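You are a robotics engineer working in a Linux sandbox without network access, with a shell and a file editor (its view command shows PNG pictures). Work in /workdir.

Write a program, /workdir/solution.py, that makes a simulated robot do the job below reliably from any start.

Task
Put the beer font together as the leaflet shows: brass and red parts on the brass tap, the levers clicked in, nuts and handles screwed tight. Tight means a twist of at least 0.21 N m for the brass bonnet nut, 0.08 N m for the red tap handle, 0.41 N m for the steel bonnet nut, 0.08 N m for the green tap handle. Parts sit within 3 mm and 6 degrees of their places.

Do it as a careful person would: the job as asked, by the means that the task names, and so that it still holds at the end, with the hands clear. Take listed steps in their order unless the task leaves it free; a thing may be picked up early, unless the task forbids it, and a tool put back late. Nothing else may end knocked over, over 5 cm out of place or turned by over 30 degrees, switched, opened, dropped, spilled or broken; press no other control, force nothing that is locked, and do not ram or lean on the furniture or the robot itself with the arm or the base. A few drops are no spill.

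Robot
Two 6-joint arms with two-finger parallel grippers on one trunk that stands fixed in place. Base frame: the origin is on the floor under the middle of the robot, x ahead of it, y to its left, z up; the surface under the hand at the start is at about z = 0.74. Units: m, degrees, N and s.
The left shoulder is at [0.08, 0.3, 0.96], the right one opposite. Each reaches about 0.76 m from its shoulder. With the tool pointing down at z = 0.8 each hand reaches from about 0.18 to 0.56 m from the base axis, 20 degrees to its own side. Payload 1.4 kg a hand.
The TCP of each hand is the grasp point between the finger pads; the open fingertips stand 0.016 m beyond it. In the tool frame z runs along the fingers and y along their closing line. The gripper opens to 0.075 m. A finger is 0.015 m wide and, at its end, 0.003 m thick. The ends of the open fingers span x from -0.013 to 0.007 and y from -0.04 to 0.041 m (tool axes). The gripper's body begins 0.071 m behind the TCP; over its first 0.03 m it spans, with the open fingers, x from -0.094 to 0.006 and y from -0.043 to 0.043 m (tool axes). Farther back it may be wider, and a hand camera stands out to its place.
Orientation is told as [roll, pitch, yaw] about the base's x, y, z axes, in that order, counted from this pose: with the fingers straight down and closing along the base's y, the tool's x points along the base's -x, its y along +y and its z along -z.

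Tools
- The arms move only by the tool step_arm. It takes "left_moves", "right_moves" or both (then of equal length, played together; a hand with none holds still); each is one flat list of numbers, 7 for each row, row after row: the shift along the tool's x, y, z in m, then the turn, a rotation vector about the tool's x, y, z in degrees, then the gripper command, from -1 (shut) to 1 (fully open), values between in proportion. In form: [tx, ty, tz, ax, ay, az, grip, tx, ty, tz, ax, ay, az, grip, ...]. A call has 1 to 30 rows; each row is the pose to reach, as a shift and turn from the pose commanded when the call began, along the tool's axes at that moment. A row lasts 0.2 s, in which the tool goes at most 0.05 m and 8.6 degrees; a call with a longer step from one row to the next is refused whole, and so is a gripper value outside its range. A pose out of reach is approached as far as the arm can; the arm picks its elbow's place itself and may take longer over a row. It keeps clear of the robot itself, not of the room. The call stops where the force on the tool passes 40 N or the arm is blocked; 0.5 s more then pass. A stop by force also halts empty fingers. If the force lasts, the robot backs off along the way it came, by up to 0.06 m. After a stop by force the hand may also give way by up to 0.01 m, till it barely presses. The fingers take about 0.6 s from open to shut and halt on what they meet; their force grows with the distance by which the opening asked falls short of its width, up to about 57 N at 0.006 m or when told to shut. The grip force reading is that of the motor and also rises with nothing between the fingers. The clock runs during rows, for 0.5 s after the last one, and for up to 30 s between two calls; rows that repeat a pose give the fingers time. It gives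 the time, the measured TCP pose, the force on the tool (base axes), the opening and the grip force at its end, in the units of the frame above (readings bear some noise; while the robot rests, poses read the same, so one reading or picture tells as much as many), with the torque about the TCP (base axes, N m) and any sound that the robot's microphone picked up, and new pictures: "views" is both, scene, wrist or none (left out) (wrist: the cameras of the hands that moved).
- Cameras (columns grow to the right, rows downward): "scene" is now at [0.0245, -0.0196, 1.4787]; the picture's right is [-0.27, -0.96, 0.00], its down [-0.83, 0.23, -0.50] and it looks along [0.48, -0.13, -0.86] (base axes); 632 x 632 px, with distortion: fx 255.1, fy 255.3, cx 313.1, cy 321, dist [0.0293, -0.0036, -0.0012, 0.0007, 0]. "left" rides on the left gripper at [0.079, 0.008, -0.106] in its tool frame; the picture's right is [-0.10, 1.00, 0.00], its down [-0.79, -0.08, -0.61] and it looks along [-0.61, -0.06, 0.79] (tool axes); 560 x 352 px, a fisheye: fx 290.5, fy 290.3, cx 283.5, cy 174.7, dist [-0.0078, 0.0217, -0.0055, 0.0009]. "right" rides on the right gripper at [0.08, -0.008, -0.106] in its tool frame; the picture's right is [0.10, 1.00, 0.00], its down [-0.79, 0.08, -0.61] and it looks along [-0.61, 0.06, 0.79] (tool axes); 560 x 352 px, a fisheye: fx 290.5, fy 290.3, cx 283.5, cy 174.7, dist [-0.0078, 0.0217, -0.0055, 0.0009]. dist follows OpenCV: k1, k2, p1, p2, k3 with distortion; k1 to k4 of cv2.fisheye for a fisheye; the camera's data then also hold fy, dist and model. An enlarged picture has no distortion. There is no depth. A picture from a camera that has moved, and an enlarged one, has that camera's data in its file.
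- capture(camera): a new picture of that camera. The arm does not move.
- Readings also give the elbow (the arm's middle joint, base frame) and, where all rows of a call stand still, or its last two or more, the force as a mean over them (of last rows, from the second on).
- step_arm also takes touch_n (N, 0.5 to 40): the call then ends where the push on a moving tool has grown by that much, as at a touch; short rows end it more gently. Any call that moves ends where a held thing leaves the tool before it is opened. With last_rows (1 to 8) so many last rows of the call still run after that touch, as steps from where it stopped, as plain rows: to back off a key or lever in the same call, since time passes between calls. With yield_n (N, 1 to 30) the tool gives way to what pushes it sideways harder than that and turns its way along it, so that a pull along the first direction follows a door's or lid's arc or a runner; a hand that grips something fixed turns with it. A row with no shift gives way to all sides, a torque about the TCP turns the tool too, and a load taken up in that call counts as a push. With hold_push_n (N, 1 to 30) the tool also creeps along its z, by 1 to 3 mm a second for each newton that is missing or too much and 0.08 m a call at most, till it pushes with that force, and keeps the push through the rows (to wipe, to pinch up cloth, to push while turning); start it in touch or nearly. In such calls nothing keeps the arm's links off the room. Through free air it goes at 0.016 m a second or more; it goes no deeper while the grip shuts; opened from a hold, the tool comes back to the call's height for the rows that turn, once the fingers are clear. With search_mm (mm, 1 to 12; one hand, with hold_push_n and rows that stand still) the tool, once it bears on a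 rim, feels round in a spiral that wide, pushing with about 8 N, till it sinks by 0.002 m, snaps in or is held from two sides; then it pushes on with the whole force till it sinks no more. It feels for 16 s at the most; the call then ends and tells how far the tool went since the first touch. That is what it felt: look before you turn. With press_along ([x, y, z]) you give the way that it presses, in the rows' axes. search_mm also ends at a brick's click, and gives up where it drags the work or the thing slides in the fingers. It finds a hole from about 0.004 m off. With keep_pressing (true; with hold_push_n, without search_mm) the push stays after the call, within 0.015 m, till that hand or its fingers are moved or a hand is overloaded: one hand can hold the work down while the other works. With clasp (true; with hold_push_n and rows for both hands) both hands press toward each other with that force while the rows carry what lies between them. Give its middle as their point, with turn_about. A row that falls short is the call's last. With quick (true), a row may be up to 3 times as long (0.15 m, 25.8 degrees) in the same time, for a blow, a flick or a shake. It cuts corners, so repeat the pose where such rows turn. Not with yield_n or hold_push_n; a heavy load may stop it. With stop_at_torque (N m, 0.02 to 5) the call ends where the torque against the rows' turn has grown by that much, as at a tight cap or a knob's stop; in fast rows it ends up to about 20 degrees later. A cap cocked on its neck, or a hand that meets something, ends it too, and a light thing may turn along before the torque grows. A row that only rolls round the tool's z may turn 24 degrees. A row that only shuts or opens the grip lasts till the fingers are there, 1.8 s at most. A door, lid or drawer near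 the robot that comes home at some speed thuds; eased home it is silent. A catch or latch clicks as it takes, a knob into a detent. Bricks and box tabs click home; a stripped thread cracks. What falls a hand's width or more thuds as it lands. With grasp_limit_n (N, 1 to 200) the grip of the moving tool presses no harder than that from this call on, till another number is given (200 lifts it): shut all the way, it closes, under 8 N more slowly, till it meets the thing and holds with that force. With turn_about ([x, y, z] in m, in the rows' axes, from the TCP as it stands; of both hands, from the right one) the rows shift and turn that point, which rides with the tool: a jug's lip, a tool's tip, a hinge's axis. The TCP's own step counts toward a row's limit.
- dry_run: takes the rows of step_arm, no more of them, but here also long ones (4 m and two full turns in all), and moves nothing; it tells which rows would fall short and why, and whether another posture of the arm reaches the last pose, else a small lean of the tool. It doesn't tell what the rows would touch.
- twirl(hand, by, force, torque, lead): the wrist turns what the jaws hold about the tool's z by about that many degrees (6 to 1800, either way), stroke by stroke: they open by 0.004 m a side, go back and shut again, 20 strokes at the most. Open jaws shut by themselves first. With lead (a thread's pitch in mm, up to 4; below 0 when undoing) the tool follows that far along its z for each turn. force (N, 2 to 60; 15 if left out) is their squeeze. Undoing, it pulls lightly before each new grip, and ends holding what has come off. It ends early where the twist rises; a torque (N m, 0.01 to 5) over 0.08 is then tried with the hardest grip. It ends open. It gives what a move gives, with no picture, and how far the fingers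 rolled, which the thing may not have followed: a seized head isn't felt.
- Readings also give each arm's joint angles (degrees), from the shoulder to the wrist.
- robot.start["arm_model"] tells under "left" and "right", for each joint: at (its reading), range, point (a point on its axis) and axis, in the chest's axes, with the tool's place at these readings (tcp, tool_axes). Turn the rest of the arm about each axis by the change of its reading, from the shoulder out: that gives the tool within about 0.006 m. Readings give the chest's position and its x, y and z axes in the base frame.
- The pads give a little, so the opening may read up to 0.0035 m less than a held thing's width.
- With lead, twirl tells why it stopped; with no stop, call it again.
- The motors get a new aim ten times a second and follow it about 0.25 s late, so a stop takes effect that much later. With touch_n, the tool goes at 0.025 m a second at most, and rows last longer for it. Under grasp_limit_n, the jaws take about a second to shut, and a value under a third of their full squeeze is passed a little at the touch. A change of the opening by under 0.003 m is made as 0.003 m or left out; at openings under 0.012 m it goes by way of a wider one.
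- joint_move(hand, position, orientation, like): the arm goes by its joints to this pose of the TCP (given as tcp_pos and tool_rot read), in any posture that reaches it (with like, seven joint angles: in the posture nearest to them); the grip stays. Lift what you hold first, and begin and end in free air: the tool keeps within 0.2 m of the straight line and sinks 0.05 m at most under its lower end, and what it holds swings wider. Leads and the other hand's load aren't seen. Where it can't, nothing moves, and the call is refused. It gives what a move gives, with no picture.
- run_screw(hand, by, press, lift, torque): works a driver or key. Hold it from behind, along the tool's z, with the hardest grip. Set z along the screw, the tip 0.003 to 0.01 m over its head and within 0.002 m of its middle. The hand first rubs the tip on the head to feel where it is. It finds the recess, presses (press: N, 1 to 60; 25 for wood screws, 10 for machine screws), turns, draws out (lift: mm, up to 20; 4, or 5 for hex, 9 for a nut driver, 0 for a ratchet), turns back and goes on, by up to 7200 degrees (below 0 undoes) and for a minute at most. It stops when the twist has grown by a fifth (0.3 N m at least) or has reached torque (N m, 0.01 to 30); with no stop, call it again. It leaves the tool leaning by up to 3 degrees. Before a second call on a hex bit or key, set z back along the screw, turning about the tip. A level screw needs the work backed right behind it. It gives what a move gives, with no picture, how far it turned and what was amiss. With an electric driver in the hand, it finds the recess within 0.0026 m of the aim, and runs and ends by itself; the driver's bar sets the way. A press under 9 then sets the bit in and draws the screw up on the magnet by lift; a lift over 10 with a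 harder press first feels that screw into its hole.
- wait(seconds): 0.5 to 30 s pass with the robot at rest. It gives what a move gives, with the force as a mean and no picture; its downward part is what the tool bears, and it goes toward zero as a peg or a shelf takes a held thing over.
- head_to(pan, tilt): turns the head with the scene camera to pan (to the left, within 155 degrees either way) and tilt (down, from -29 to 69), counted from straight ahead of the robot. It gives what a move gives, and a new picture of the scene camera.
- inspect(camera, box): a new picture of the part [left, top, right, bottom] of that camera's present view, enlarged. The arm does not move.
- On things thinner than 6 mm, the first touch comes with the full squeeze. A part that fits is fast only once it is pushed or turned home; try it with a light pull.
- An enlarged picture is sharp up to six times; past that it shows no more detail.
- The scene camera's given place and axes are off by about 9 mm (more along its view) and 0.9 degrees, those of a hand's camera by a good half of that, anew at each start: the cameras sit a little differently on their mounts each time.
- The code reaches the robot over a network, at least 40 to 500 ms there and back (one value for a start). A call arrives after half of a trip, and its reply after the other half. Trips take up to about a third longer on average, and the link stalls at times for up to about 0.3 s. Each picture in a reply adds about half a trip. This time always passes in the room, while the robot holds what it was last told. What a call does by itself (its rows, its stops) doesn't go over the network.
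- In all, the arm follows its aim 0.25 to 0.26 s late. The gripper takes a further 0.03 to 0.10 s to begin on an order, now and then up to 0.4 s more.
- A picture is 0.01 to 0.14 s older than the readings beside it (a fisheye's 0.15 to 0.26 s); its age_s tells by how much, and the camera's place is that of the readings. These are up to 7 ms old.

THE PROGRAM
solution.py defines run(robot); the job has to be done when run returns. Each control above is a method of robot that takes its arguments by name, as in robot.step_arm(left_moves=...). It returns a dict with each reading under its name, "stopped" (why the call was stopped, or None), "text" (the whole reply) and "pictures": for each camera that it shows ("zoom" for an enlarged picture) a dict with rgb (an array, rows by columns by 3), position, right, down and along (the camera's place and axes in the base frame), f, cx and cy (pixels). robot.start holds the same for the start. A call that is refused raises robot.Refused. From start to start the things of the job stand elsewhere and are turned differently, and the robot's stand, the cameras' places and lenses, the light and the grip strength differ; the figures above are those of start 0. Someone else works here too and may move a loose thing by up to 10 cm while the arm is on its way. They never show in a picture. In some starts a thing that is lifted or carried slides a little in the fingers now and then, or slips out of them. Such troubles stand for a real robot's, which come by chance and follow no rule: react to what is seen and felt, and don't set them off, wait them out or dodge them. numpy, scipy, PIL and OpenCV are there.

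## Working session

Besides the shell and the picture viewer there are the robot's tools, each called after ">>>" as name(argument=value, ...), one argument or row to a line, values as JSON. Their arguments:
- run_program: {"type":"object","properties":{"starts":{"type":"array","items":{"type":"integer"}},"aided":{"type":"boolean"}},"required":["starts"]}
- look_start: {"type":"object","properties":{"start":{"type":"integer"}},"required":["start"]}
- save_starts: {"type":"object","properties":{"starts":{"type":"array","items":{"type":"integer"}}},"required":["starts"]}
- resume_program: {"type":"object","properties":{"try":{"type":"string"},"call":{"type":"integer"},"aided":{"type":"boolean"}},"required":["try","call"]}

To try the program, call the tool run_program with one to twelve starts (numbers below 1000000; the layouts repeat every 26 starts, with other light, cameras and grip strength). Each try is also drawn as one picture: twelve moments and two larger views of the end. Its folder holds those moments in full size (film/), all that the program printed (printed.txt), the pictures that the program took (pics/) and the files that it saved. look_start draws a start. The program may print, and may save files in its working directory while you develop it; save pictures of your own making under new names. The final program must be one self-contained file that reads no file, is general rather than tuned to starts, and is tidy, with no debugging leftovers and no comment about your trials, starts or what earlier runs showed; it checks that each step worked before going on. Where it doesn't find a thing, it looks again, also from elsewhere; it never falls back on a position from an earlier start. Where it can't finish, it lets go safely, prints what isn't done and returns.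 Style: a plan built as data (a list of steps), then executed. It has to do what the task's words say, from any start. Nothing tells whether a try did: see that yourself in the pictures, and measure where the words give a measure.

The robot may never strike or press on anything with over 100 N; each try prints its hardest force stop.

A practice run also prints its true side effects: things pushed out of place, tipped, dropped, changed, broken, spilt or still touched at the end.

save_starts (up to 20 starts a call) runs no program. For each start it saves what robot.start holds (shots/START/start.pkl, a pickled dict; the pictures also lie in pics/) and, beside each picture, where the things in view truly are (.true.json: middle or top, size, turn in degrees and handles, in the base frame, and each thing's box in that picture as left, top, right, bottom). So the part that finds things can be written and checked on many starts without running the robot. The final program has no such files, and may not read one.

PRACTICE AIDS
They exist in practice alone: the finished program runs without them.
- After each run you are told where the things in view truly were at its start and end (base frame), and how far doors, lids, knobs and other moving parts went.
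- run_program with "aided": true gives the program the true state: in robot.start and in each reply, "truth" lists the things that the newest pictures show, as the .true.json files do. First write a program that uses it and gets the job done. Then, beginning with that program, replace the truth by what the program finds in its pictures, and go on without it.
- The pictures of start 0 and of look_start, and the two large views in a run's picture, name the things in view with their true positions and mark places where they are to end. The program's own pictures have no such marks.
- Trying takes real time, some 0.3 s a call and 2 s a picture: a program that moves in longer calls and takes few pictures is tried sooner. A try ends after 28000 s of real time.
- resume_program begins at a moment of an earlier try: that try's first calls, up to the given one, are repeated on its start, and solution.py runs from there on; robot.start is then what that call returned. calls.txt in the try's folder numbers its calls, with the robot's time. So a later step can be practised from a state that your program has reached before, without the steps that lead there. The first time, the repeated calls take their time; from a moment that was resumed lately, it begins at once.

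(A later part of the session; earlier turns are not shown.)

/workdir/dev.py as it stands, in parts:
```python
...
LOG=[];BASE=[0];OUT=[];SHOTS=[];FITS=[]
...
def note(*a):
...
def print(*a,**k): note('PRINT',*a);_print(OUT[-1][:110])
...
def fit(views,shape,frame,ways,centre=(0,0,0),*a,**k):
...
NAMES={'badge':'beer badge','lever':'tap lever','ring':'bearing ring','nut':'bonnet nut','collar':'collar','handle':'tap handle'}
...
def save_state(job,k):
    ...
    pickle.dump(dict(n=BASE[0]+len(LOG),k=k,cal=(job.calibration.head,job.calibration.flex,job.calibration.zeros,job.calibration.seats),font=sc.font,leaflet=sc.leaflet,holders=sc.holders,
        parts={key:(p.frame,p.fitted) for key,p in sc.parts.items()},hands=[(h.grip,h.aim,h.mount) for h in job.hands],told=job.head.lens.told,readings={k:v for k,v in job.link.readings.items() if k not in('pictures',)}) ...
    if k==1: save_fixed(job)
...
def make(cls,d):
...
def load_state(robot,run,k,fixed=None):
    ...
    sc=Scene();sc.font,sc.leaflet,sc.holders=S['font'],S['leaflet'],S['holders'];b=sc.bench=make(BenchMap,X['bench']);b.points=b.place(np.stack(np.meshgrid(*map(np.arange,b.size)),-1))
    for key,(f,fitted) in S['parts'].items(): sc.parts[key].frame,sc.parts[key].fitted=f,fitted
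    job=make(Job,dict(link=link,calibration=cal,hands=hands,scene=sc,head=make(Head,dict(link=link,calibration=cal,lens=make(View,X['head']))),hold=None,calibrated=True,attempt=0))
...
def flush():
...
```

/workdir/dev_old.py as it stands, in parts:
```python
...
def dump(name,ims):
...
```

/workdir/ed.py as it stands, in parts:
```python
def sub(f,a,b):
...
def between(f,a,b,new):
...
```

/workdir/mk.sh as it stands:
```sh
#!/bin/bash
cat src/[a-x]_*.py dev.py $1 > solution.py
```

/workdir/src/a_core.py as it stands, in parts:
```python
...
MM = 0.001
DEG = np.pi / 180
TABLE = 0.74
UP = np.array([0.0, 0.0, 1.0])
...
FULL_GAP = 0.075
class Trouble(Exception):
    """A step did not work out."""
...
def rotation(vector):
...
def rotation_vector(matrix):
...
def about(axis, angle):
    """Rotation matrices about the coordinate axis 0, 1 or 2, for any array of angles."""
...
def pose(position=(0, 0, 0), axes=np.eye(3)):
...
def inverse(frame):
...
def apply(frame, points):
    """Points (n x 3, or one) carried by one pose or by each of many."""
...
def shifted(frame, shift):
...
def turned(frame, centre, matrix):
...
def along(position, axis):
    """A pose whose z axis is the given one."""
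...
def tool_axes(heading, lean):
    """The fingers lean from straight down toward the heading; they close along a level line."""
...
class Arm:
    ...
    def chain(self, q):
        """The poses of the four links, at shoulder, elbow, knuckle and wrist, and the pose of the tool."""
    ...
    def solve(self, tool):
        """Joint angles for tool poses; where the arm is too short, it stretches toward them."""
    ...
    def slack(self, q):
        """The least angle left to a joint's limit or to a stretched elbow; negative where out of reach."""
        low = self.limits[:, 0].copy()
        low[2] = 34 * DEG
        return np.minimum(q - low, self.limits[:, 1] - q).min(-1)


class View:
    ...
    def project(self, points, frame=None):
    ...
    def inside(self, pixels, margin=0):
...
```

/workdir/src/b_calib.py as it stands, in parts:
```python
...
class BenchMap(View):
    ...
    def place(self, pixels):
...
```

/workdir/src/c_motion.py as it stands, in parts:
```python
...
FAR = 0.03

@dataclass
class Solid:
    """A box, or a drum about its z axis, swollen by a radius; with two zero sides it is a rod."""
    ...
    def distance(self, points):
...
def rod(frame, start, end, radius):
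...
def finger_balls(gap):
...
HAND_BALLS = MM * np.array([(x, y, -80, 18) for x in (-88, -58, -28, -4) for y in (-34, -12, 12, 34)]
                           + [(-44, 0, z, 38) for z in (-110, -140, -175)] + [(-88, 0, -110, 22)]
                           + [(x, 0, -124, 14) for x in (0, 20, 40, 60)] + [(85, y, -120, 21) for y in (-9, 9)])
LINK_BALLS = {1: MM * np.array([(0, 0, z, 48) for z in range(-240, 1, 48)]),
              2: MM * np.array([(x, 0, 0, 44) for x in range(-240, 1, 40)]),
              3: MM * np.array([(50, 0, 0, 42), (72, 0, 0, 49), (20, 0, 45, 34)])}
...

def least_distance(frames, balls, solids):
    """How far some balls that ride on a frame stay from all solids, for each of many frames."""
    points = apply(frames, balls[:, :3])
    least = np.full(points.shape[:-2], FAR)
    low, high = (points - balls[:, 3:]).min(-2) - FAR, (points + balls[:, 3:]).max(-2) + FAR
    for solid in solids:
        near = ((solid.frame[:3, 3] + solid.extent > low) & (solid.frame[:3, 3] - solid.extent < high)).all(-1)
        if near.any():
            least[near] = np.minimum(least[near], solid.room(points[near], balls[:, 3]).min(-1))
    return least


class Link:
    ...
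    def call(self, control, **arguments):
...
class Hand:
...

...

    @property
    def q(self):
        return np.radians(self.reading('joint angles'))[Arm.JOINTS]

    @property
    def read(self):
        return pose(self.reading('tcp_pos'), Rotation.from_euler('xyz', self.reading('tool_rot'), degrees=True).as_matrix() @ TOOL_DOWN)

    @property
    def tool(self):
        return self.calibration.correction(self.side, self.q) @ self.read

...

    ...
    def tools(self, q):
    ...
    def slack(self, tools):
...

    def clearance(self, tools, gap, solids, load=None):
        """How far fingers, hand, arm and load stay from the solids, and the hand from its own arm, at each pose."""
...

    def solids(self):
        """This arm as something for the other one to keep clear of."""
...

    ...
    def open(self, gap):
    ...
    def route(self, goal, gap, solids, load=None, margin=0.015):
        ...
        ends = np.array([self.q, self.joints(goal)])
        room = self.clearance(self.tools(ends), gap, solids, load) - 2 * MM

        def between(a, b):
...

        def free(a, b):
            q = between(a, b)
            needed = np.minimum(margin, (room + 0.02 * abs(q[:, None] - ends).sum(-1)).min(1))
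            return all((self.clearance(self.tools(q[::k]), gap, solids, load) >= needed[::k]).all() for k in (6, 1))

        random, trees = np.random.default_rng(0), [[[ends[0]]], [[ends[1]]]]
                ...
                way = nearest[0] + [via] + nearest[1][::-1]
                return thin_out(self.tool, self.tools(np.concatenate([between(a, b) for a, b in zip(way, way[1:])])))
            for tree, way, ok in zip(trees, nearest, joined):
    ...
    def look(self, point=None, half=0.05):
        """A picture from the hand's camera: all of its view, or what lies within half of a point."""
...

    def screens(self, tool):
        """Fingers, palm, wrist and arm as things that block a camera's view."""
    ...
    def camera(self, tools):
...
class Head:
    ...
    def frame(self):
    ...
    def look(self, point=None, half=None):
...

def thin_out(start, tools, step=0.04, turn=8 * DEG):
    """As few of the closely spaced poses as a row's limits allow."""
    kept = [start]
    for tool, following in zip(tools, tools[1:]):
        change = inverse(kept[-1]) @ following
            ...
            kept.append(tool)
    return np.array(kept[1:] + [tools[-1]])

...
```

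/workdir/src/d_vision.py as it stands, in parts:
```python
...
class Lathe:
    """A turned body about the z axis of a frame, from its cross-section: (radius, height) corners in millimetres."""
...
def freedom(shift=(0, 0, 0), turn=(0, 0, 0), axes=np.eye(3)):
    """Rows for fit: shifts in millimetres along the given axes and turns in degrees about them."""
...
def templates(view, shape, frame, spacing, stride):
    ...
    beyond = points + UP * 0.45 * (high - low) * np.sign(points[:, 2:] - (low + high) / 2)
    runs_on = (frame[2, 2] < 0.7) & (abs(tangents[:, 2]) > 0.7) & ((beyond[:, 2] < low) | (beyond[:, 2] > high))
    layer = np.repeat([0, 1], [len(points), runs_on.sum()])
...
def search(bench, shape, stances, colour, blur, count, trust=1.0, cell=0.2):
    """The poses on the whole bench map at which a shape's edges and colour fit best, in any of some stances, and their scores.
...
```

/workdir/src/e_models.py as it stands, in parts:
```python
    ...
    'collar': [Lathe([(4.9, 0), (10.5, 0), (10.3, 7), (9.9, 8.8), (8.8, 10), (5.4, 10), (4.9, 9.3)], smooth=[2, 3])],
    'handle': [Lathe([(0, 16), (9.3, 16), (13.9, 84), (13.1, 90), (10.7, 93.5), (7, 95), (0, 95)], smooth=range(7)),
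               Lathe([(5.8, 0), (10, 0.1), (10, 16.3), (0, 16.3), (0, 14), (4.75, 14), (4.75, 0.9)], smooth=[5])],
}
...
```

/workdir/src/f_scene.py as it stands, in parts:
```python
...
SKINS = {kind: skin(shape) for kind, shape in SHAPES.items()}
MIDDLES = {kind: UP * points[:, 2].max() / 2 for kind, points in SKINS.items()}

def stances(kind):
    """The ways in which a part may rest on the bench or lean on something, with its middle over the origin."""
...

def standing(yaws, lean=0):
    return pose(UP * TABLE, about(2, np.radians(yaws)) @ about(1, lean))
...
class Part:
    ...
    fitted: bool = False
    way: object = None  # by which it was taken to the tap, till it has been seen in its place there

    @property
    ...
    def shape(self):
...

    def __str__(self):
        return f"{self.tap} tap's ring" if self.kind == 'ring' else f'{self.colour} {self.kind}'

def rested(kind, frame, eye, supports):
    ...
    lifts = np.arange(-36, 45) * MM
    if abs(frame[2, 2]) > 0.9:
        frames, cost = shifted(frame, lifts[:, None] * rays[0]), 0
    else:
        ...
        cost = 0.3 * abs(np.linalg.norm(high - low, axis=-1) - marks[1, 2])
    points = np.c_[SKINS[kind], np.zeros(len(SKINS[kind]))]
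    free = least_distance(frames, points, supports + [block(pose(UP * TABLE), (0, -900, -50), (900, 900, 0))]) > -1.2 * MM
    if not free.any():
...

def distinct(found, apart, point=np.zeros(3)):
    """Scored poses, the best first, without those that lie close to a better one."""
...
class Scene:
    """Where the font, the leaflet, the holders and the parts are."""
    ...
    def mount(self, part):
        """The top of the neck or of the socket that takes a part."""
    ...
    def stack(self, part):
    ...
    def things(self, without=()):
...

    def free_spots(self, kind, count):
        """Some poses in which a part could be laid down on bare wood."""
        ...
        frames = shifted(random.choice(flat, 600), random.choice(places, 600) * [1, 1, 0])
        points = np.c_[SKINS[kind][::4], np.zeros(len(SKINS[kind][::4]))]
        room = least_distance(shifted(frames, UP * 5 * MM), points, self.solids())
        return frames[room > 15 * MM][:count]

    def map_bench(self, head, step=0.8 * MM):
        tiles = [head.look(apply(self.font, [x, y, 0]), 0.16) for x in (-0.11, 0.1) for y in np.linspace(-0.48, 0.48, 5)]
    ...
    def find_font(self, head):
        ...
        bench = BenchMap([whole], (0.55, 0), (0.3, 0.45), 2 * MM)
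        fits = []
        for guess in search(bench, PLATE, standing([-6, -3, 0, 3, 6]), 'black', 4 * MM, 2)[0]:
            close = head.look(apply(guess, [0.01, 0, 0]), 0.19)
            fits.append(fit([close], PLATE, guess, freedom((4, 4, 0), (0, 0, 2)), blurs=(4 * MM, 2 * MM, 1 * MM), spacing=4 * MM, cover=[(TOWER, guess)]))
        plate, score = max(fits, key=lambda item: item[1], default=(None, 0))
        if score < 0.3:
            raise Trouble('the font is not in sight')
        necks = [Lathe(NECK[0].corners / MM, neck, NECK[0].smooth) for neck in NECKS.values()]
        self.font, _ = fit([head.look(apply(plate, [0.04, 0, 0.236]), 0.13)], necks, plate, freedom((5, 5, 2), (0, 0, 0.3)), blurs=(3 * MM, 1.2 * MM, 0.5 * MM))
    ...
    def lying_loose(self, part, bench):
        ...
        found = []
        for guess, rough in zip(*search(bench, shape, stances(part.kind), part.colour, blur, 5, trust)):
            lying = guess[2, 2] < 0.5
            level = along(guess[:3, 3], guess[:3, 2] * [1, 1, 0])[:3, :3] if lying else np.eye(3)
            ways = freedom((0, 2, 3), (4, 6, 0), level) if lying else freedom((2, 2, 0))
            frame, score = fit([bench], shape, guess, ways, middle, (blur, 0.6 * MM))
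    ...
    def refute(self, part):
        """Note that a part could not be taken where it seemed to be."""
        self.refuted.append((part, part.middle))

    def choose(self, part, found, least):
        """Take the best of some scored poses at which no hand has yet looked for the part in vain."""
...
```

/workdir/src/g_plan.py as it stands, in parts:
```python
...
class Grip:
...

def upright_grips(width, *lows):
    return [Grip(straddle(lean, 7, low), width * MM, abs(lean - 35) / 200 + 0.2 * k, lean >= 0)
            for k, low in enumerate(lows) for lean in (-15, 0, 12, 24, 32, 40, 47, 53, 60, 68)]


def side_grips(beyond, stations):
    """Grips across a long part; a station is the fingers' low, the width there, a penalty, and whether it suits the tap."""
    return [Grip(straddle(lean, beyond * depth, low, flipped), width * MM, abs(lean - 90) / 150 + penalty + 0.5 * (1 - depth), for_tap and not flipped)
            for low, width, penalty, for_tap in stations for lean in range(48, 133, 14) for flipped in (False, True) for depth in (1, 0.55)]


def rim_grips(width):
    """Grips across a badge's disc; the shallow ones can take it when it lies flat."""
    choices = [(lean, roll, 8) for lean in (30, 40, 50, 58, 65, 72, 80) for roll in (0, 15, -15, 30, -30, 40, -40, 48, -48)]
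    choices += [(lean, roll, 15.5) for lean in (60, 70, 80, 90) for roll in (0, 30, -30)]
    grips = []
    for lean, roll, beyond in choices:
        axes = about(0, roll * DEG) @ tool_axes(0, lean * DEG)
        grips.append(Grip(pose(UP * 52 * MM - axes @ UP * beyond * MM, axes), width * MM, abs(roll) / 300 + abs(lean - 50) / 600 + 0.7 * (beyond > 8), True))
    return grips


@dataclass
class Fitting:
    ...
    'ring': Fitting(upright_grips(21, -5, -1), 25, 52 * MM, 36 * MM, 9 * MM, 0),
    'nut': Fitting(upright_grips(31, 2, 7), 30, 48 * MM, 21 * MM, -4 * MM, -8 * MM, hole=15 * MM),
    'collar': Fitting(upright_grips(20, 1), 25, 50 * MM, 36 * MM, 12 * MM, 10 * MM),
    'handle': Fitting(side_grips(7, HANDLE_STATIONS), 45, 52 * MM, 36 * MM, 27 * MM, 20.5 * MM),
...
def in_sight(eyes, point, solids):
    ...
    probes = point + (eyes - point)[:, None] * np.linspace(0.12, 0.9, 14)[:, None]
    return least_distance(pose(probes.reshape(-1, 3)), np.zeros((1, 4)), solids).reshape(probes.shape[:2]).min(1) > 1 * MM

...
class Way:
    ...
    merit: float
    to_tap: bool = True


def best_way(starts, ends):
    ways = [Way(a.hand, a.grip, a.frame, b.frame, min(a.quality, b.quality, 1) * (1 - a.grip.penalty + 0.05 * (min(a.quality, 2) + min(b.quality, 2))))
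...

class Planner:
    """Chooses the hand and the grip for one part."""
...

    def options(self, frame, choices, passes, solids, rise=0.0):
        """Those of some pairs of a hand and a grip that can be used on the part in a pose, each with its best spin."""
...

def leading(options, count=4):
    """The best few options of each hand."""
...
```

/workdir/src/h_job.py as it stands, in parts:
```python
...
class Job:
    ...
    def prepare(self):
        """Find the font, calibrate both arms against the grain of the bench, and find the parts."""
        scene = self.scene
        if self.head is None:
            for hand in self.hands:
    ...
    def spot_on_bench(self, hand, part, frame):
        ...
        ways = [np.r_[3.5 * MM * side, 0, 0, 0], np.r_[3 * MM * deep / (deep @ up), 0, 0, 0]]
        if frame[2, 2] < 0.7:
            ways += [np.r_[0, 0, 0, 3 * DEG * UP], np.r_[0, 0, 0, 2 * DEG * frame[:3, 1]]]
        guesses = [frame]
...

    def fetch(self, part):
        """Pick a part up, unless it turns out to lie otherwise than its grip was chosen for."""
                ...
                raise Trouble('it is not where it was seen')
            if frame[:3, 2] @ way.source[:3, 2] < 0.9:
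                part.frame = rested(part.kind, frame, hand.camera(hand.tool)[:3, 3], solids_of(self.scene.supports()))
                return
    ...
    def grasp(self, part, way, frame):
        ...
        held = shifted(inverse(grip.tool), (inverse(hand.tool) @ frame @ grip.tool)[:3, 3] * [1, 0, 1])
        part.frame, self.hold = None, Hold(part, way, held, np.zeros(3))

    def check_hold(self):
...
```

```bash
cd /workdir; cp -r src src_bak7; cat ed.py; cat > p6.py <<'X'
exec(open('ed.py').read())
sub(C,'''def least_distance(frames, balls, solids):
    """How far some balls that ride on a frame stay from all solids, for each of many frames."""
    points = apply(frames, balls[:, :3])
    least = np.full(points.shape[:-2], FAR)
    low, high = (points - balls[:, 3:]).min(-2) - FAR, (points + balls[:, 3:]).max(-2) + FAR
    for solid in solids:
        near = ((solid.frame[:3, 3] + solid.extent > low) & (solid.frame[:3, 3] - solid.extent < high)).all(-1)
        if near.any():
            least[near] = np.minimum(least[near], solid.room(points[near], balls[:, 3]).min(-1))
    return least
''','''def distances(frames, balls, solids):
    """How far some balls that ride on a frame stay from each solid (columns), for each of many frames (rows); FAR at the most."""
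    points = apply(frames, balls[:, :3])
    least = np.full((len(frames), len(solids)), FAR)
    low, high = (points - balls[:, 3:]).min(-2) - FAR, (points + balls[:, 3:]).max(-2) + FAR
    for k, solid in enumerate(solids):
        near = ((solid.frame[:3, 3] + solid.extent > low) & (solid.frame[:3, 3] - solid.extent < high)).all(-1)
        if near.any():
            least[near, k] = solid.room(points[near], balls[:, 3]).min(-1, initial=FAR)
    return least


def least_distance(frames, points, solids):
    return distances(frames, np.c_[points, np.zeros(len(points))], solids).min(1, initial=FAR)
''')
between(C,'    def clearance(self, tools, gap, solids, load=None):','    def solids(self):','''    def clearances(self, tools, gap, solids, load=None):
        """How far fingers, hand, arm and load stay from each solid, and lastly the hand from its own arm, at each pose."""
        links = self.arm.chain(self.arm.solve(tools))[0]
        riders = [(tools, finger_balls(gap)), (tools, HAND_BALLS), (links[2], LINK_BALLS[2]), (links[3], LINK_BALLS[3])]
        least = np.min([distances(*rider, solids) for rider in riders + ([] if load is None else [(tools, load)])], 0)
        own = rod(np.eye(4), (0, 0, -330), (0, 0, -60), 50).distance(apply(inverse(links[1]) @ tools, HAND_BALLS[:, :3]))
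        return np.c_[least, (own - HAND_BALLS[:, 3]).min(-1, initial=FAR)]

    def clearance(self, tools, gap, solids):
        return self.clearances(tools, gap, solids).min(1)

''')
sub(C,'''        room = self.clearance(self.tools(ends), gap, solids, load) - 2 * MM
''','''        room = self.clearances(self.tools(ends), gap, solids, load) - 2 * MM
        room = np.minimum(room, np.maximum(room.min(1, keepdims=True), 5 * MM))
''')
sub(C,'''            needed = np.minimum(margin, (room + 0.02 * abs(q[:, None] - ends).sum(-1)).min(1))
            return all((self.clearance(self.tools(q[::k]), gap, solids, load) >= needed[::k]).all() for k in (6, 1))
''','''            needed = np.minimum(margin, (room + 0.02 * abs(q[:, None] - ends).sum(-1, keepdims=True)).min(1))
            return all((self.clearances(self.tools(q[::k]), gap, solids, load) >= needed[::k]).all() for k in (6, 1))
''')
sub(C,'''return thin_out(self.tool, self.tools(np.concatenate([between(a, b) for a, b in zip(way, way[1:])])))''','''return np.concatenate([thin_out(self.tools(between(a, b))) for a, b in zip(way, way[1:])])''')
sub(C,'''def thin_out(start, tools, step=0.04, turn=8 * DEG):
    """As few of the closely spaced poses as a row's limits allow."""
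    kept = [start]
''','''def thin_out(tools, step=0.04, turn=8 * DEG):
    """As few of some closely spaced poses as a row's limits allow, with both ends."""
    kept = [tools[0]]
''')
sub(C,"return np.array(kept[1:] + [tools[-1]])","return np.array(kept + [tools[-1]])")
sub(C,'''    def screens(self, tool):''','''    def has_in_view(self, tools, point):
        return self.lens.inside(self.lens.project(apply(inverse(self.camera(tools)), point), np.eye(4)))

    def screens(self, tool):''')
sub(A,'''        """The least angle left to a joint's limit or to a stretched elbow; negative where out of reach."""
        low = self.limits[:, 0].copy()
        low[2] = 34 * DEG
        return np.minimum(q - low, self.limits[:, 1] - q).min(-1)
''','''        """The least angle left to a joint's limit, to a stretched elbow or to a wrist over the base; negative where out of reach."""
        low = self.limits[:, 0].copy()
        low[2] = 34 * DEG
        wrist = self.chain(q)[0][3]
        ahead = np.linalg.det(np.stack([wrist[..., :2, 3] - self.base[:2], wrist[..., :2, 1]], -1))
        return np.minimum(np.minimum(q - low, self.limits[:, 1] - q).min(-1), 4 * (ahead - 0.04))
''')
sub(E,"Lathe([(0, 16), (9.3, 16), (13.9, 84), (13.1, 90), (10.7, 93.5), (7, 95), (0, 95)], smooth=range(7)),\n               Lathe([(5.8, 0), (10, 0.1), (10, 16.3),",
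 "Lathe([(0, 16), (9.35, 16), (9.75, 29), (12.95, 76.5), (12.95, 82), (12.3, 88.5), (10, 93), (6.5, 95), (0, 95)], smooth=range(9)),\n               Lathe([(5.8, 0), (9.9, 0.1), (9.9, 16.3),")
sub(F,'''    points = np.c_[SKINS[kind], np.zeros(len(SKINS[kind]))]
    free = least_distance(frames, points, supports''','''    free = least_distance(frames, SKINS[kind], supports''')
sub(F,'''        points = np.c_[SKINS[kind][::4], np.zeros(len(SKINS[kind][::4]))]
        room = least_distance(shifted(frames, UP * 5 * MM), points, self.solids())''','''        room = least_distance(shifted(frames, UP * 5 * MM), SKINS[kind][::4], self.solids())''')
sub(G,"np.zeros((1, 4)), solids)","np.zeros((1, 3)), solids)")
X
python3 p6.py; grep -n "least_distance\|\.clearance(" src/*.py | cut -c1-170
```

```text
def sub(f,a,b):
    s=open(f).read();assert a in s,(f,a[:60]);open(f,'w').write(s.replace(a,b,1))
def between(f,a,b,new):
    s=open(f).read();i=s.index(a);j=s.index(b,i);open(f,'w').write(s[:i]+new+s[j:])
A,B,C,D,E,F,G,H=['/workdir/src/'+n+'.py' for n in('a_core','b_calib','c_motion','d_vision','e_models','f_scene','g_plan','h_job')]
src/c_motion.py:99:def least_distance(frames, points, solids):
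src/f_scene.py:66:    free = least_distance(frames, SKINS[kind], supports + [block(pose(UP * TABLE), (0, -900, -50), (900, 900, 0))]) > -1.2 * MM
src/f_scene.py:158:        room = least_distance(shifted(frames, UP * 5 * MM), SKINS[kind][::4], self.solids())
src/g_plan.py:86:        room = hand.clearance(passes[:, reached].reshape(-1, 4, 4), gap, solids).reshape(len(passes), -1).min(0)
src/g_plan.py:99:    return least_distance(pose(probes.reshape(-1, 3)), np.zeros((1, 3)), solids).reshape(probes.shape[:2]).min(1) > 1 * MM
src/g_plan.py:276:    tools = tools[hand.clearance(tools, FULL_GAP, solids) > 0.9 * FAR]
src/h_job.py:58:        with_it, without = (hand.clearance(tools, hand.gap, solids) for solids in (other.solids(), []))
src/h_job.py:536:        if not self.parked(hand) and hand.clearance(hand.tool[None], hand.gap, self.scene.solids())[0] < 15 * MM:
```

```bash
cd /workdir; cat > e15.py <<'X'
def truth_now(job):
    job.head.look();return job.link.readings['truth']
def main(robot):
    job=load_state(robot,'038_start4',1);sc=job.scene;rng=np.random.default_rng(1);SAVE=[]
    job.park(*job.hands)
    # leaflet close-up
    for y in(-0.1,0.1):
        job.head.look(apply(sc.leaflet,[0,y,0.15]),0.13)
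    for kind,tap,turn in(('badge','brass',0),('badge','steel',0),('ring','brass',0),('ring','steel',0),('nut','brass',0),('nut','steel',0),('collar','brass',0),('collar','steel',0)):
        part=sc.parts[kind,tap]
        try:
            job.fetch(part);hold=job.hold;hand=hold.way.hand
            spots=sc.free_spots('handle',200)
            spots=sorted(spots,key=lambda f:np.linalg.norm(f[:2,3]-hand.tool[:2,3])+rng.random()*0.1)
            for f in spots:
                goal=pose(apply(f,MIDDLES['handle'])*[1,1,0]+UP*(TABLE+rng.uniform(0.1,0.2)),hand.tool[:3,:3]@about(1,rng.uniform(-25,25)*DEG))
                if hand.slack(goal)>8*DEG and hand.clearance(goal[None],hand.gap,sc.solids())[0]>0.02: break
            job.travel(hand,goal);hand.open(FULL_GAP);job.hold=None;job.link.call('wait',seconds=2);job.park(hand)
            T=[t for t in truth_now(job) if t['name']==f'{part.colour} {NAMES[kind]}']
            note('DROP',part,goal[:3,3]*1000,[(t['centre'],t['yaw'],t['tilt']) for t in T]);flush()
        except Trouble as e: note('trouble',e);job.hold=None
    sc.map_bench(job.head);b=sc.bench
    pickle.dump(dict(bench={k:(v.astype(np.uint8) if k in('rgb','seen') else v) for k,v in b.__dict__.items() if k not in('points','fields')},truth=truth_now(job)),open('map.pkl','wb'))
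    for t in truth_now(job):
        if any(w in t['name'] for w in('badge','ring','nut','collar')) and 'holder' not in t['name']: note(t)
    save_state(job,99)
X
./mk.sh e15.py; python3 -c "import pickle;print(pickle.load(open('runs/038_start4/state1.pkl','rb'))['n'])"
```

```text
107
```

>>> resume_program(
  try="038_start4",
  call=107,
  aided=true,
)

```text
start 4: the program ran to its end; ended at 354 s after 127 calls; force stops 0; side effects: none; picture: runs/039_start4/film.png
truly, at the start (base frame, m): white bearing ring middle [0.332, 0.292, 0.767], turned 94.0 degrees; brass collar middle [0.319, 0.408, 0.745], turned -15.0 degrees; red beer badge middle [0.432, 0.254, 0.797], turned -108.0 degrees; white bearing ring middle [0.364, -0.231, 0.767], turned 94.0 degrees; steel collar middle [0.533, -0.268, 0.745], turned -128.0 degrees; green beer badge middle [0.446, -0.258, 0.797], turned -87.0 degrees; brass tap lever middle [0.369, 0.119, 0.749], turned 158.0 degrees; brass bonnet nut middle [0.525, 0.306, 0.749], turned 77.0 degrees; red tap handle middle [0.302, 0.145, 0.752], turned 86.0 degrees; steel tap lever middle [0.326, -0.223, 0.755], turned 149.0 degrees; steel bonnet nut middle [0.302, -0.088, 0.749], turned -1.0 degrees; green tap handle middle [0.286, 0.006, 0.752], turned 143.0 degrees; red badge holder middle [0.442, 0.283, 0.755], turned -108.0 degrees; brass parts holder middle [0.333, 0.287, 0.757], turned -86.0 degrees; steel parts holder middle [0.365, -0.236, 0.757], turned -86.0 degrees; green badge holder middle [0.445, -0.228, 0.755], turned -87.0 degrees
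truly, at the end (base frame, m): white bearing ring middle [0.384, 0.374, 0.748], turned 103.0 degrees; brass collar middle [0.399, 0.407, 0.745], turned -15.0 degrees; red beer badge middle [0.379, 0.374, 0.743], turned -138.0 degrees; white bearing ring middle [0.348, -0.36, 0.742], turned 94.0 degrees; steel collar middle [0.507, -0.179, 0.745], turned -98.0 degrees; green beer badge middle [0.421, -0.352, 0.743], turned -96.0 degrees; brass tap lever middle [0.369, 0.119, 0.749], turned 158.0 degrees; brass bonnet nut middle [0.5, 0.317, 0.749], turned 77.0 degrees; red tap handle middle [0.302, 0.145, 0.752], turned 86.0 degrees; steel tap lever middle [0.325, -0.223, 0.755], turned 149.0 degrees; steel bonnet nut middle [0.307, -0.095, 0.749], turned 0.0 degrees; green tap handle middle [0.286, 0.006, 0.752], turned 143.0 degrees; brush strip middle [0.294, -0.612, 0.826], turned -90.0 degrees; brush strip middle [0.294, -0.664, 0.826], turned -90.0 degrees; brush strip middle [0.294, -0.716, 0.826], turned -90.0 degrees; folded teal t-shirt middle [0.207, 0.701, 0.79], turned -90.0 degrees
```

```bash
cd /workdir; grep "DROP\|trouble\|heard" runs/039_start4/notes.txt | cut -c1-200; tail -8 runs/039_start4/notes.txt | cut -c1-220; ls runs/039_start4/pics | head -12; python3 - <<'X'
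import pickle,cv2,numpy as np
b=pickle.load(open('runs/039_start4/map.pkl','rb'))['bench']['rgb'];print(b.shape)
cv2.imwrite('pics/a.png',b[...,::-1])
X
```

```text
[123] DROP red badge [367.1 379.8 868.5] [([0.379, 0.374, 0.743], -138.0, 90)]
[134]   !! step_arm heard: thud
[137] DROP green badge [ 520.7 -343.4  923.3] [([0.421, -0.352, 0.743], -96.0, 90)]
[148]   !! step_arm heard: thud
[151] DROP brass tap's ring [367.1 379.8 897.5] [([0.384, 0.374, 0.748], 103.0, 0), ([0.364, -0.231, 0.767], 94.0, 0)]
[165] DROP steel tap's ring [ 357.5 -345.8  847.8] [([0.384, 0.374, 0.748], 103.0, 0), ([0.348, -0.36, 0.742], 94.0, 0)]
[176]   !! step_arm heard: thud
[179] DROP brass nut [487.9 255.8 885.7] [([0.5, 0.317, 0.749], 77.0, 0)]
[190]   !! step_arm heard: thud
[193] DROP steel nut [299.9 -97.8 855.5] [([0.307, -0.095, 0.749], 0.0, 0)]
[205]   !! step_arm heard: thud
[208] DROP brass collar [376.7 423.  861.3] [([0.399, 0.407, 0.745], -15.0, 0)]
[219]   !! step_arm heard: thud
[222] DROP steel collar [ 533.5 -171.4  848.4] [([0.507, -0.179, 0.745], -98.0, 180)]
[234] {'name': 'brass collar', 'centre': [0.399, 0.407, 0.745], 'size': [0.021, 0.021, 0.01], 'yaw': -15.0, 'tilt': 0, 'foot_top_z': [0.74, 0.75]}
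[234] {'name': 'red beer badge', 'centre': [0.379, 0.374, 0.743], 'size': [0.062, 0.006, 0.083], 'yaw': -138.0, 'tilt': 90, 'foot_top_z': [0.74, 0.746]}
[234] {'name': 'white bearing ring', 'centre': [0.348, -0.36, 0.742], 'size': [0.022, 0.022, 0.005], 'yaw': 94.0, 'tilt': 0, 'foot_top_z': [0.74, 0.745]}
[234] {'name': 'steel collar', 'centre': [0.507, -0.179, 0.745], 'size': [0.021, 0.021, 0.01], 'yaw': -98.0, 'tilt': 180, 'foot_top_z': [0.74, 0.75]}
[234] {'name': 'green beer badge', 'centre': [0.421, -0.352, 0.743], 'size': [0.062, 0.006, 0.083], 'yaw': -96.0, 'tilt': 90, 'foot_top_z': [0.74, 0.746]}
[234] {'name': 'brass bonnet nut', 'centre': [0.5, 0.317, 0.749], 'size': [0.032, 0.032, 0.018], 'yaw': 77.0, 'tilt': 0, 'foot_top_z': [0.74, 0.758]}
[234] {'name': 'steel bonnet nut', 'centre': [0.307, -0.095, 0.749], 'size': [0.032, 0.032, 0.018], 'yaw': 0.0, 'tilt': 0, 'foot_top_z': [0.74, 0.758]}
[234] END clock None cpu 8
127_zoom.json
127_zoom.png
128_zoom.json
128_zoom.png
129_zoom.json
129_zoom.png
135_zoom.json
135_zoom.png
146_scene.json
146_scene.png
152_zoom.json
152_zoom.png
(584, 1448, 3)
```

View /workdir/pics/a.png

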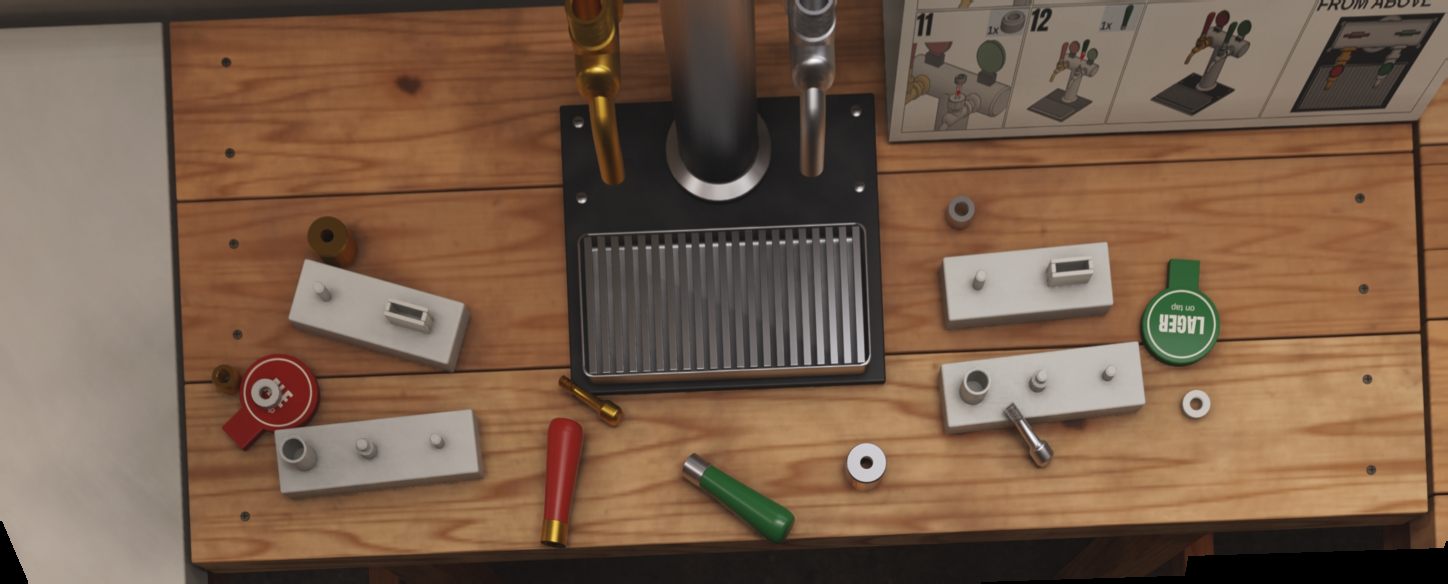

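```bash
cd /workdir; python3 - <<'X'
import cv2,numpy as np
a,b=[cv2.imread(f'runs/039_start4/pics/{n}_zoom.png') for n in(128,127)];print(a.shape)
cv2.imwrite('pics/a.png',np.hstack([cv2.resize(i,(760,760),interpolation=cv2.INTER_CUBIC) for i in(a,b)]))
X
```

```text
(632, 632, 3)
```

View /workdir/pics/a.png

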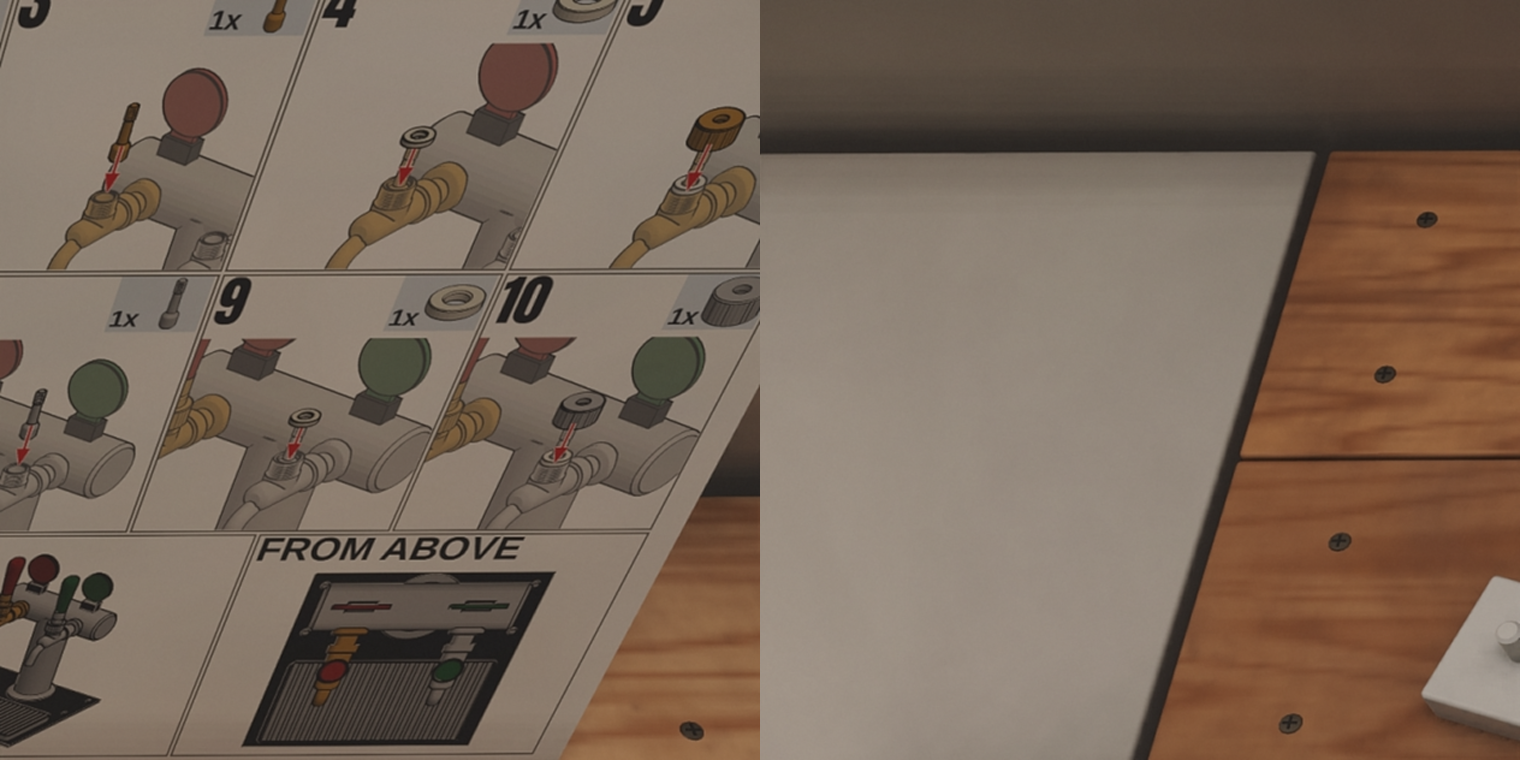

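```bash
cd /workdir; cat > p7.py <<'X'
exec(open('ed.py').read())
between(F,'def stances(kind):','def standing(','''# How far from upright a part may rest, in degrees: as it usually does, as it may otherwise, and as it may be put down.
TILTS = {'badge': (90,), 'lever': (94, 72, 116), 'ring': (0,), 'nut': (0, 90, 180), 'collar': (0, 90, 180), 'handle': (87, 72, 104)}


def stances(kind, tilts):
    """The poses in which a part rests on the bench or leans on something at these tilts, with its middle over the origin."""
    axes = np.array([about(2, yaw * DEG) @ about(1, tilt * DEG) for tilt in tilts for yaw in range(0, 360, 12 if tilt % 180 else 360)])
    frames = pose(-axes @ MIDDLES[kind], axes)
    return shifted(frames, UP * (TABLE - apply(frames, SKINS[kind])[..., 2:].min(1)))


''')
sub(F,"# How far from upright a part may rest, in degrees: as it usually does, as it may otherwise, and as it may be put down.","# How far from upright each kind of part may rest, in degrees; the usual way comes first.")
sub(F,"""    way: object = None  # by which it was taken to the tap, till it has been seen in its place there
""","""    upset: bool = False  # it may have fallen
    way: object = None   # by which it was taken to the tap, till it has been seen in its place there
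""")
sub(F,'''    def __str__(self):
        return f"{self.tap} tap's ring"''','''    @property
    def squat(self):
        """Whether it can stand on its foot, on its head and on its side."""
        return self.kind in ('nut', 'collar')

    @property
    def tilts(self):
        return TILTS[self.kind][:1] if self.squat and not self.upset else TILTS[self.kind]

    def __str__(self):
        return f"{self.tap} tap's ring"''')
sub(F,"    if abs(frame[2, 2]) > 0.9:\n","    if abs(frame[2, 2]) > 0.9 or marks[1, 2] < 30 * MM:\n")
between(F,'    def free_spots(self, kind, count):','    def map_bench(','''    def free_spots(self, kind, tilts, count):
        """Some poses in which a part could be laid down on bare wood, at any of these tilts."""
        random, size = np.random.default_rng(len(self.refuted)), 2 * MIDDLES[kind][2]
        places = self.bench.points[self.wood(size + 30 * MM) > 0.9]
        if not len(places):
            return []
        frames = np.stack([random.choice(stances(kind, [tilt]), 600) for tilt in tilts], 1).reshape(-1, 4, 4)[:600]
        frames = shifted(frames, random.choice(places, 600) * [1, 1, 0])
        room = least_distance(shifted(frames, UP * 5 * MM), SKINS[kind][::4], self.solids())
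        return frames[room > 15 * MM][:count]

''')
sub(F,"search(bench, shape, stances(part.kind), part.colour, blur, 5, trust)","search(bench, shape, stances(part.kind, part.tilts), part.colour, blur, 5, trust)")
sub(F,"            lying = guess[2, 2] < 0.5\n","            lying = abs(guess[2, 2]) < 0.5\n")
sub(F,"ways = freedom((0, 2, 3), (4, 6, 0), level) if lying else freedom((2, 2, 0))","ways = freedom((0, 2, 3), (4, 0 if part.squat else 6, 0), level) if lying else freedom((2, 2, 0))")
sub(F,"        self.refuted.append((part, part.middle))\n","        self.refuted.append((part, part.middle))\n        part.upset = True\n")
sub(D,"runs_on = (frame[2, 2] < 0.7) &","runs_on = (abs(frame[2, 2]) < 0.7) &")

between(G,'def upright_grips(','def side_grips(','''def upright_grips(width, *lows):
    return [Grip(straddle(lean, 7, low), width * MM, abs(lean - 35) / 200 + 0.2 * k, lean >= 0)
            for k, low in enumerate(lows) for lean in (-15, 0, 12, 24, 32, 40, 47, 53, 60, 68, 78, 90)]


def righting_grips(kind, width):
    """Grips on a part that stands on its head. With those that lean far, it can be laid on its side."""
    flip = turned(np.eye(4), MIDDLES[kind], about(1, np.pi))
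    return [Grip(flip @ straddle(lean, 5, 2), width * MM, 0.3 * (-30 < lean < 45), False) for lean in (-40, -37, -15, 10, 30, 50, 53)]


''')
between(G,'def rim_grips(','@dataclass\nclass Fitting','''def rim_grips(width):
    """Grips across a badge's disc; with the shallow ones it can be taken when it lies flat."""
    choices = [(lean, roll, 8, 0) for lean in (30, 40, 50, 58, 65, 72, 80) for roll in (0, 15, -15, 30, -30, 40, -40, 48, -48)]
    choices += [(lean, roll, 12.5 + (90 - lean) / 13, 0.5) for lean in (57, 63, 70, 80, 90) for roll in (0, 20, -20, 35, -35, 48, -48)]
    grips = []
    for lean, roll, short, penalty in choices:
        axes = about(0, roll * DEG) @ tool_axes(0, lean * DEG)
        grips.append(Grip(pose(UP * 52 * MM - axes @ UP * short * MM, axes), width * MM, abs(roll) / 300 + abs(lean - 50) / 600 + penalty, True))
    return grips


''')
sub(G,"Fitting(upright_grips(31, 2, 7), 30,","Fitting(upright_grips(31, 2, 7) + righting_grips('nut', 31), 30,")
sub(G,"Fitting(upright_grips(20, 1), 25,","Fitting(upright_grips(20, 1) + righting_grips('collar', 20), 25,")
between(G,'    def options(self, frame, choices, passes, solids, rise=0.0):','def leading(','''    def options(self, frame, choices, passes, solids, heights):
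        """Those of some pairs of a hand and a grip that can be used on the part in a pose, each with its best spin.

        From the last of its passes, the hand's camera should see the part's axis from the first height to the second.
        """
        frames = (frame if self.part.kind == 'badge' else along(frame[:3, 3], frame[:3, 2])) @ self.spins
        low, high, found = *apply(frame, np.outer(heights, UP)), []
        for (hand, grip), favour in zip(choices, varied(np.ones(len(choices)), max(self.attempt - 1, 0))):
            tools = frames @ grip.tool
            usable = np.flatnonzero((abs(tools[:, 2, 1]) < 0.75) & (tools[:, 2, 2] < 0.5) & (hand.slack(tools) > 0))
            if len(usable):
                way = passes(tools[usable])
                quality = rate(hand, way, grip.opening, solids)
                quality *= np.where(in_sight(hand.camera(way[-1])[:, :3, 3], high, solids) & hand.has_in_view(way[-1], low), 1, 0.4)
                best = np.argmax(np.minimum(quality, 1.5) * (1 - 0.8 * abs(tools[usable, 2, 1])) + 0.02 * quality)
                found.append(Option(hand, grip, frames[usable[best]], favour * min(quality[best], 2 * favour ** 3)))
        return [option for option in found if option.quality > 0]

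    def on_bench(self, frame, choices, solids=None):
        return self.options(frame, choices, self.bench_passes, solids or self.solids, [MIDDLES[self.part.kind][2]] * 2)

    def on_tap(self, choices):
        heights = self.fitting.entry - 20 * MM, self.fitting.ready + MIDDLES[self.part.kind][2]
        return self.options(self.scene.mount(self.part), choices, self.tap_passes, self.scene.solids_round(self.part), heights)

    def with_same_grips(self, options, frame):
        return self.on_bench(frame, [(option.hand, option.grip) for option in options])

    def way(self):
        """The way to the tap or, if that is poor, to a free spot on the bench."""
        part, scene = self.part, self.scene
        choices = list(itertools.product(self.hands, self.fitting.grips))
        at_tap = self.on_tap([choice for choice in choices if choice[1].for_tap])
        here = self.on_bench(part.frame, choices)
        if max((option.quality for option in here), default=0) < 0.1:
            here = self.on_bench(part.frame, choices, scene.solids([other for other in scene.parts.values() if not other.fitted])) or here
        best = best_way(here, at_tap)
        if best.merit > 0.45 or not here:
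            return best
        best = self.detour(leading(here, 4), leading(at_tap, 14 if part.upset else 4), best)
        return best if best.hand else self.into_the_open(leading(here, 4))

    def detour(self, here, at_tap, best):
        """The way to a free spot from which there is a good one to the tap, unless that is little better than the best so far."""
        part, bar = self.part, 1.4 * best.merit
        tilts = [90] if part.frame[2, 2] < -0.9 else part.tilts[:1 + part.squat]
        for frame in self.scene.free_spots(part.kind, tilts, 80):
            second = best_way(self.with_same_grips(at_tap, frame), at_tap)
            if second.merit < max(bar, 0.3):
                continue
            first = best_way(here, self.with_same_grips(here, frame), False)
            merit = min(first.merit, second.merit) * (0.7 + 0.3 * min(second.merit, 1))
            if merit > bar:
                best, bar = first, merit
            if bar > 0.8 * best_way(here, here).merit and not best.to_tap:
                break
        return best

    def into_the_open(self, here):
        """The best way to any free spot."""
        spots = self.scene.free_spots(self.part.kind, TILTS[self.part.kind][:1 + 2 * self.part.squat], 30)
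        return best_way(here, [option for frame in spots for option in self.with_same_grips(here, frame)], False)


''')
sub(G,"def leading(options, count=4):","def leading(options, count):")
between(G,'def best_way(starts, ends):','class Planner','''def best_way(starts, ends, to_tap=True):
    def merit(a, b):
        return min(a.quality, b.quality, 1) * (1 - a.grip.penalty + 0.05 * (min(a.quality, 2) + min(b.quality, 2)))

    ways = [Way(a.hand, a.grip, a.frame, b.frame, merit(a, b), to_tap) for a in starts for b in ends if a.hand is b.hand and a.grip is b.grip]
    return max(ways, key=lambda way: way.merit, default=Way(None, None, None, None, 0, to_tap))


''')
sub(G,"    to_tap: bool = True\n","    to_tap: bool\n")

between(H,'''        if frame[2, 2] < 0.7:
            ways += [np.r_[0, 0, 0, 3 * DEG * UP]''','    def fetch(','''        fits = []
        for guess in [frame] + look_alikes(part, frame):
            turns = [3 * DEG * UP, (2 - 2 * part.squat) * DEG * guess[:3, 1]] if abs(guess[2, 2]) < 0.7 else []
            rows = ways + [np.r_[0, 0, 0, turn] for turn in turns if turn.any()]
            fits.append(fit([view], part.shape, guess, rows, middle, (1.4 * MM, 0.6 * MM, 0.25 * MM), cover=self.scene.things([part]), pull=0.008))
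        return max(fits, key=lambda item: item[1] + 0.03 * (item is fits[0]))

''')
sub(H,"            if frame[:3, 2] @ way.source[:3, 2] < 0.9:\n","            if np.linalg.norm(rotation_vector(frame[:3, :3] @ way.source[:3, :3].T)) > 25 * DEG:\n")
sub(H,"            self.hold = None\n            raise Trouble('it slipped from the fingers')","            self.hold, hold.part.upset = None, True\n            raise Trouble('it slipped from the fingers')")
sub(H,'''        scene = self.scene
        for side in (0.16''','''        scene, part.upset = self.scene, True
        for side in (0.16''')
sub(F,'''def distinct(found''','''def look_alikes(part, frame):
    """The poses that a part may really be in when, from afar, it seems to be in this one."""
    middle = apply(frame, MIDDLES[part.kind])
    if part.kind == 'lever':
        return [turned(frame, middle, rotation(np.pi * axis)) for axis in (UP, frame[:3, 0])]
    if part.squat and part.upset:
        return list(shifted(stances(part.kind, part.tilts), [*middle[:2], apply(frame, SKINS[part.kind])[:, 2].min() - TABLE]))
    return []


def distinct(found''')
X
python3 p7.py; sed -i "s/parts={key:(p.frame,p.fitted) for/parts={key:(p.frame,p.fitted,p.upset) for/; s/    for key,(f,fitted) in S\['parts'\].items(): sc.parts\[key\].frame,sc.parts\[key\].fitted=f,fitted/    for key,(f,fitted,*u) in S['parts'].items(): sc.parts[key].frame,sc.parts[key].fitted,sc.parts[key].upset=f,fitted,bool(u and u[0])/" dev.py
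cat > t64.py <<'X'
exec(open('off2.py').read())
job=load_state(None,'039_start4',99,'038_start4');sc=job.scene
M=pickle.load(open('runs/039_start4/map.pkl','rb'));b=make(BenchMap,M['bench']|dict(fields={}));b.points=b.place(np.stack(np.meshgrid(*map(np.arange,b.size)),-1))
Scene.map_bench=lambda s,h,*a:setattr(s,'bench',b)
LOG.append(dict(truth=M['truth']))
for p in sc.parts.values(): p.upset=p.frame is None
t=time.process_time();sc.survey(None);print('t',time.process_time()-t)
for p in sc.parts.values():
    if p.frame is None: continue
    print(p,p.middle*1000,'tilt %.0f'%np.degrees(np.arccos(p.frame[2,2])))
    if p.upset:
        t=time.process_time();w=Planner(job.hands,sc,p).way();print('    t %.1f'%(time.process_time()-t),w.hand is None)
X
python3 t64.py
```

```text
  survey font [476.3  23.2 740.7] 4 bbad [-16  11  -1] sbad [14 11 -1] blev [-5 11 -2] slev [ 8  7 -1] brin [-65 -74  19] srin [ 24 137  25] bnut [-17  12   6] snut [ 3  6 -1] bcol [-18  11  -1] scol [-147 -172   -1] bhan [-6  7 -1] shan [-1  6 -1]
t 73.097537717
red badge [362.9 384.8 742.2] tilt 89
  way red badge left tap m 0.10 w 61 at [362.9 384.8 742.2] take head -26 lean 19 side -0 leave head 2 lean 71 side -20
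    t 3.6 False
green badge [ 434.7 -340.7  742.2] tilt 90
  way green badge right tap m 0.02 w 61 at [ 434.7 -340.7  742.2] take head -135 lean 27 side -0 leave head 2 lean 72 side -48
    t 3.1 False
brass lever [363.9 129.8 747.2] tilt 90
steel lever [ 333.3 -216.1  753.7] tilt 75
brass tap's ring [319.  299.9 767.5] tilt 0
  way brass tap's ring left tap m 0.69 w 21 at [319.  299.9 767.5] take head -90 lean 32 side 0 leave head -20 lean 32 side 0
    t 0.5 False
steel tap's ring [ 371.7 -222.8  767.5] tilt 0
  way steel tap's ring right tap m 0.68 w 21 at [ 371.7 -222.8  767.5] take head -70 lean 40 side 0 leave head 10 lean 40 side 0
    t 0.6 False
brass nut [482.9 328.9 755.2] tilt 90
    t 0.3 True
steel nut [310.1 -88.9 748.1] tilt 0
  way steel nut right tap m 1.12 w 31 at [310.1 -88.9 748.1] take head 50 lean 40 side 0 leave head -0 lean 40 side 0
    t 0.7 False
brass collar [381.3 418.3 744.2] tilt 0
  way brass collar left tap m 0.64 w 20 at [381.3 418.3 744.2] take head 70 lean 32 side 0 leave head -30 lean 32 side 0
    t 0.2 False
steel collar [ 359.6 -350.5  744.2] tilt 180
  way steel collar right REGRASP m 0.86 w 20 at [ 359.6 -350.5  744.2] take head 30 lean 53 side -0 leave head 120 lean 37 side 0
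    t 3.3 False
red handle [296.4 152.1 751.2] tilt 87
green handle [284.7  11.7 751.1] tilt 88
```

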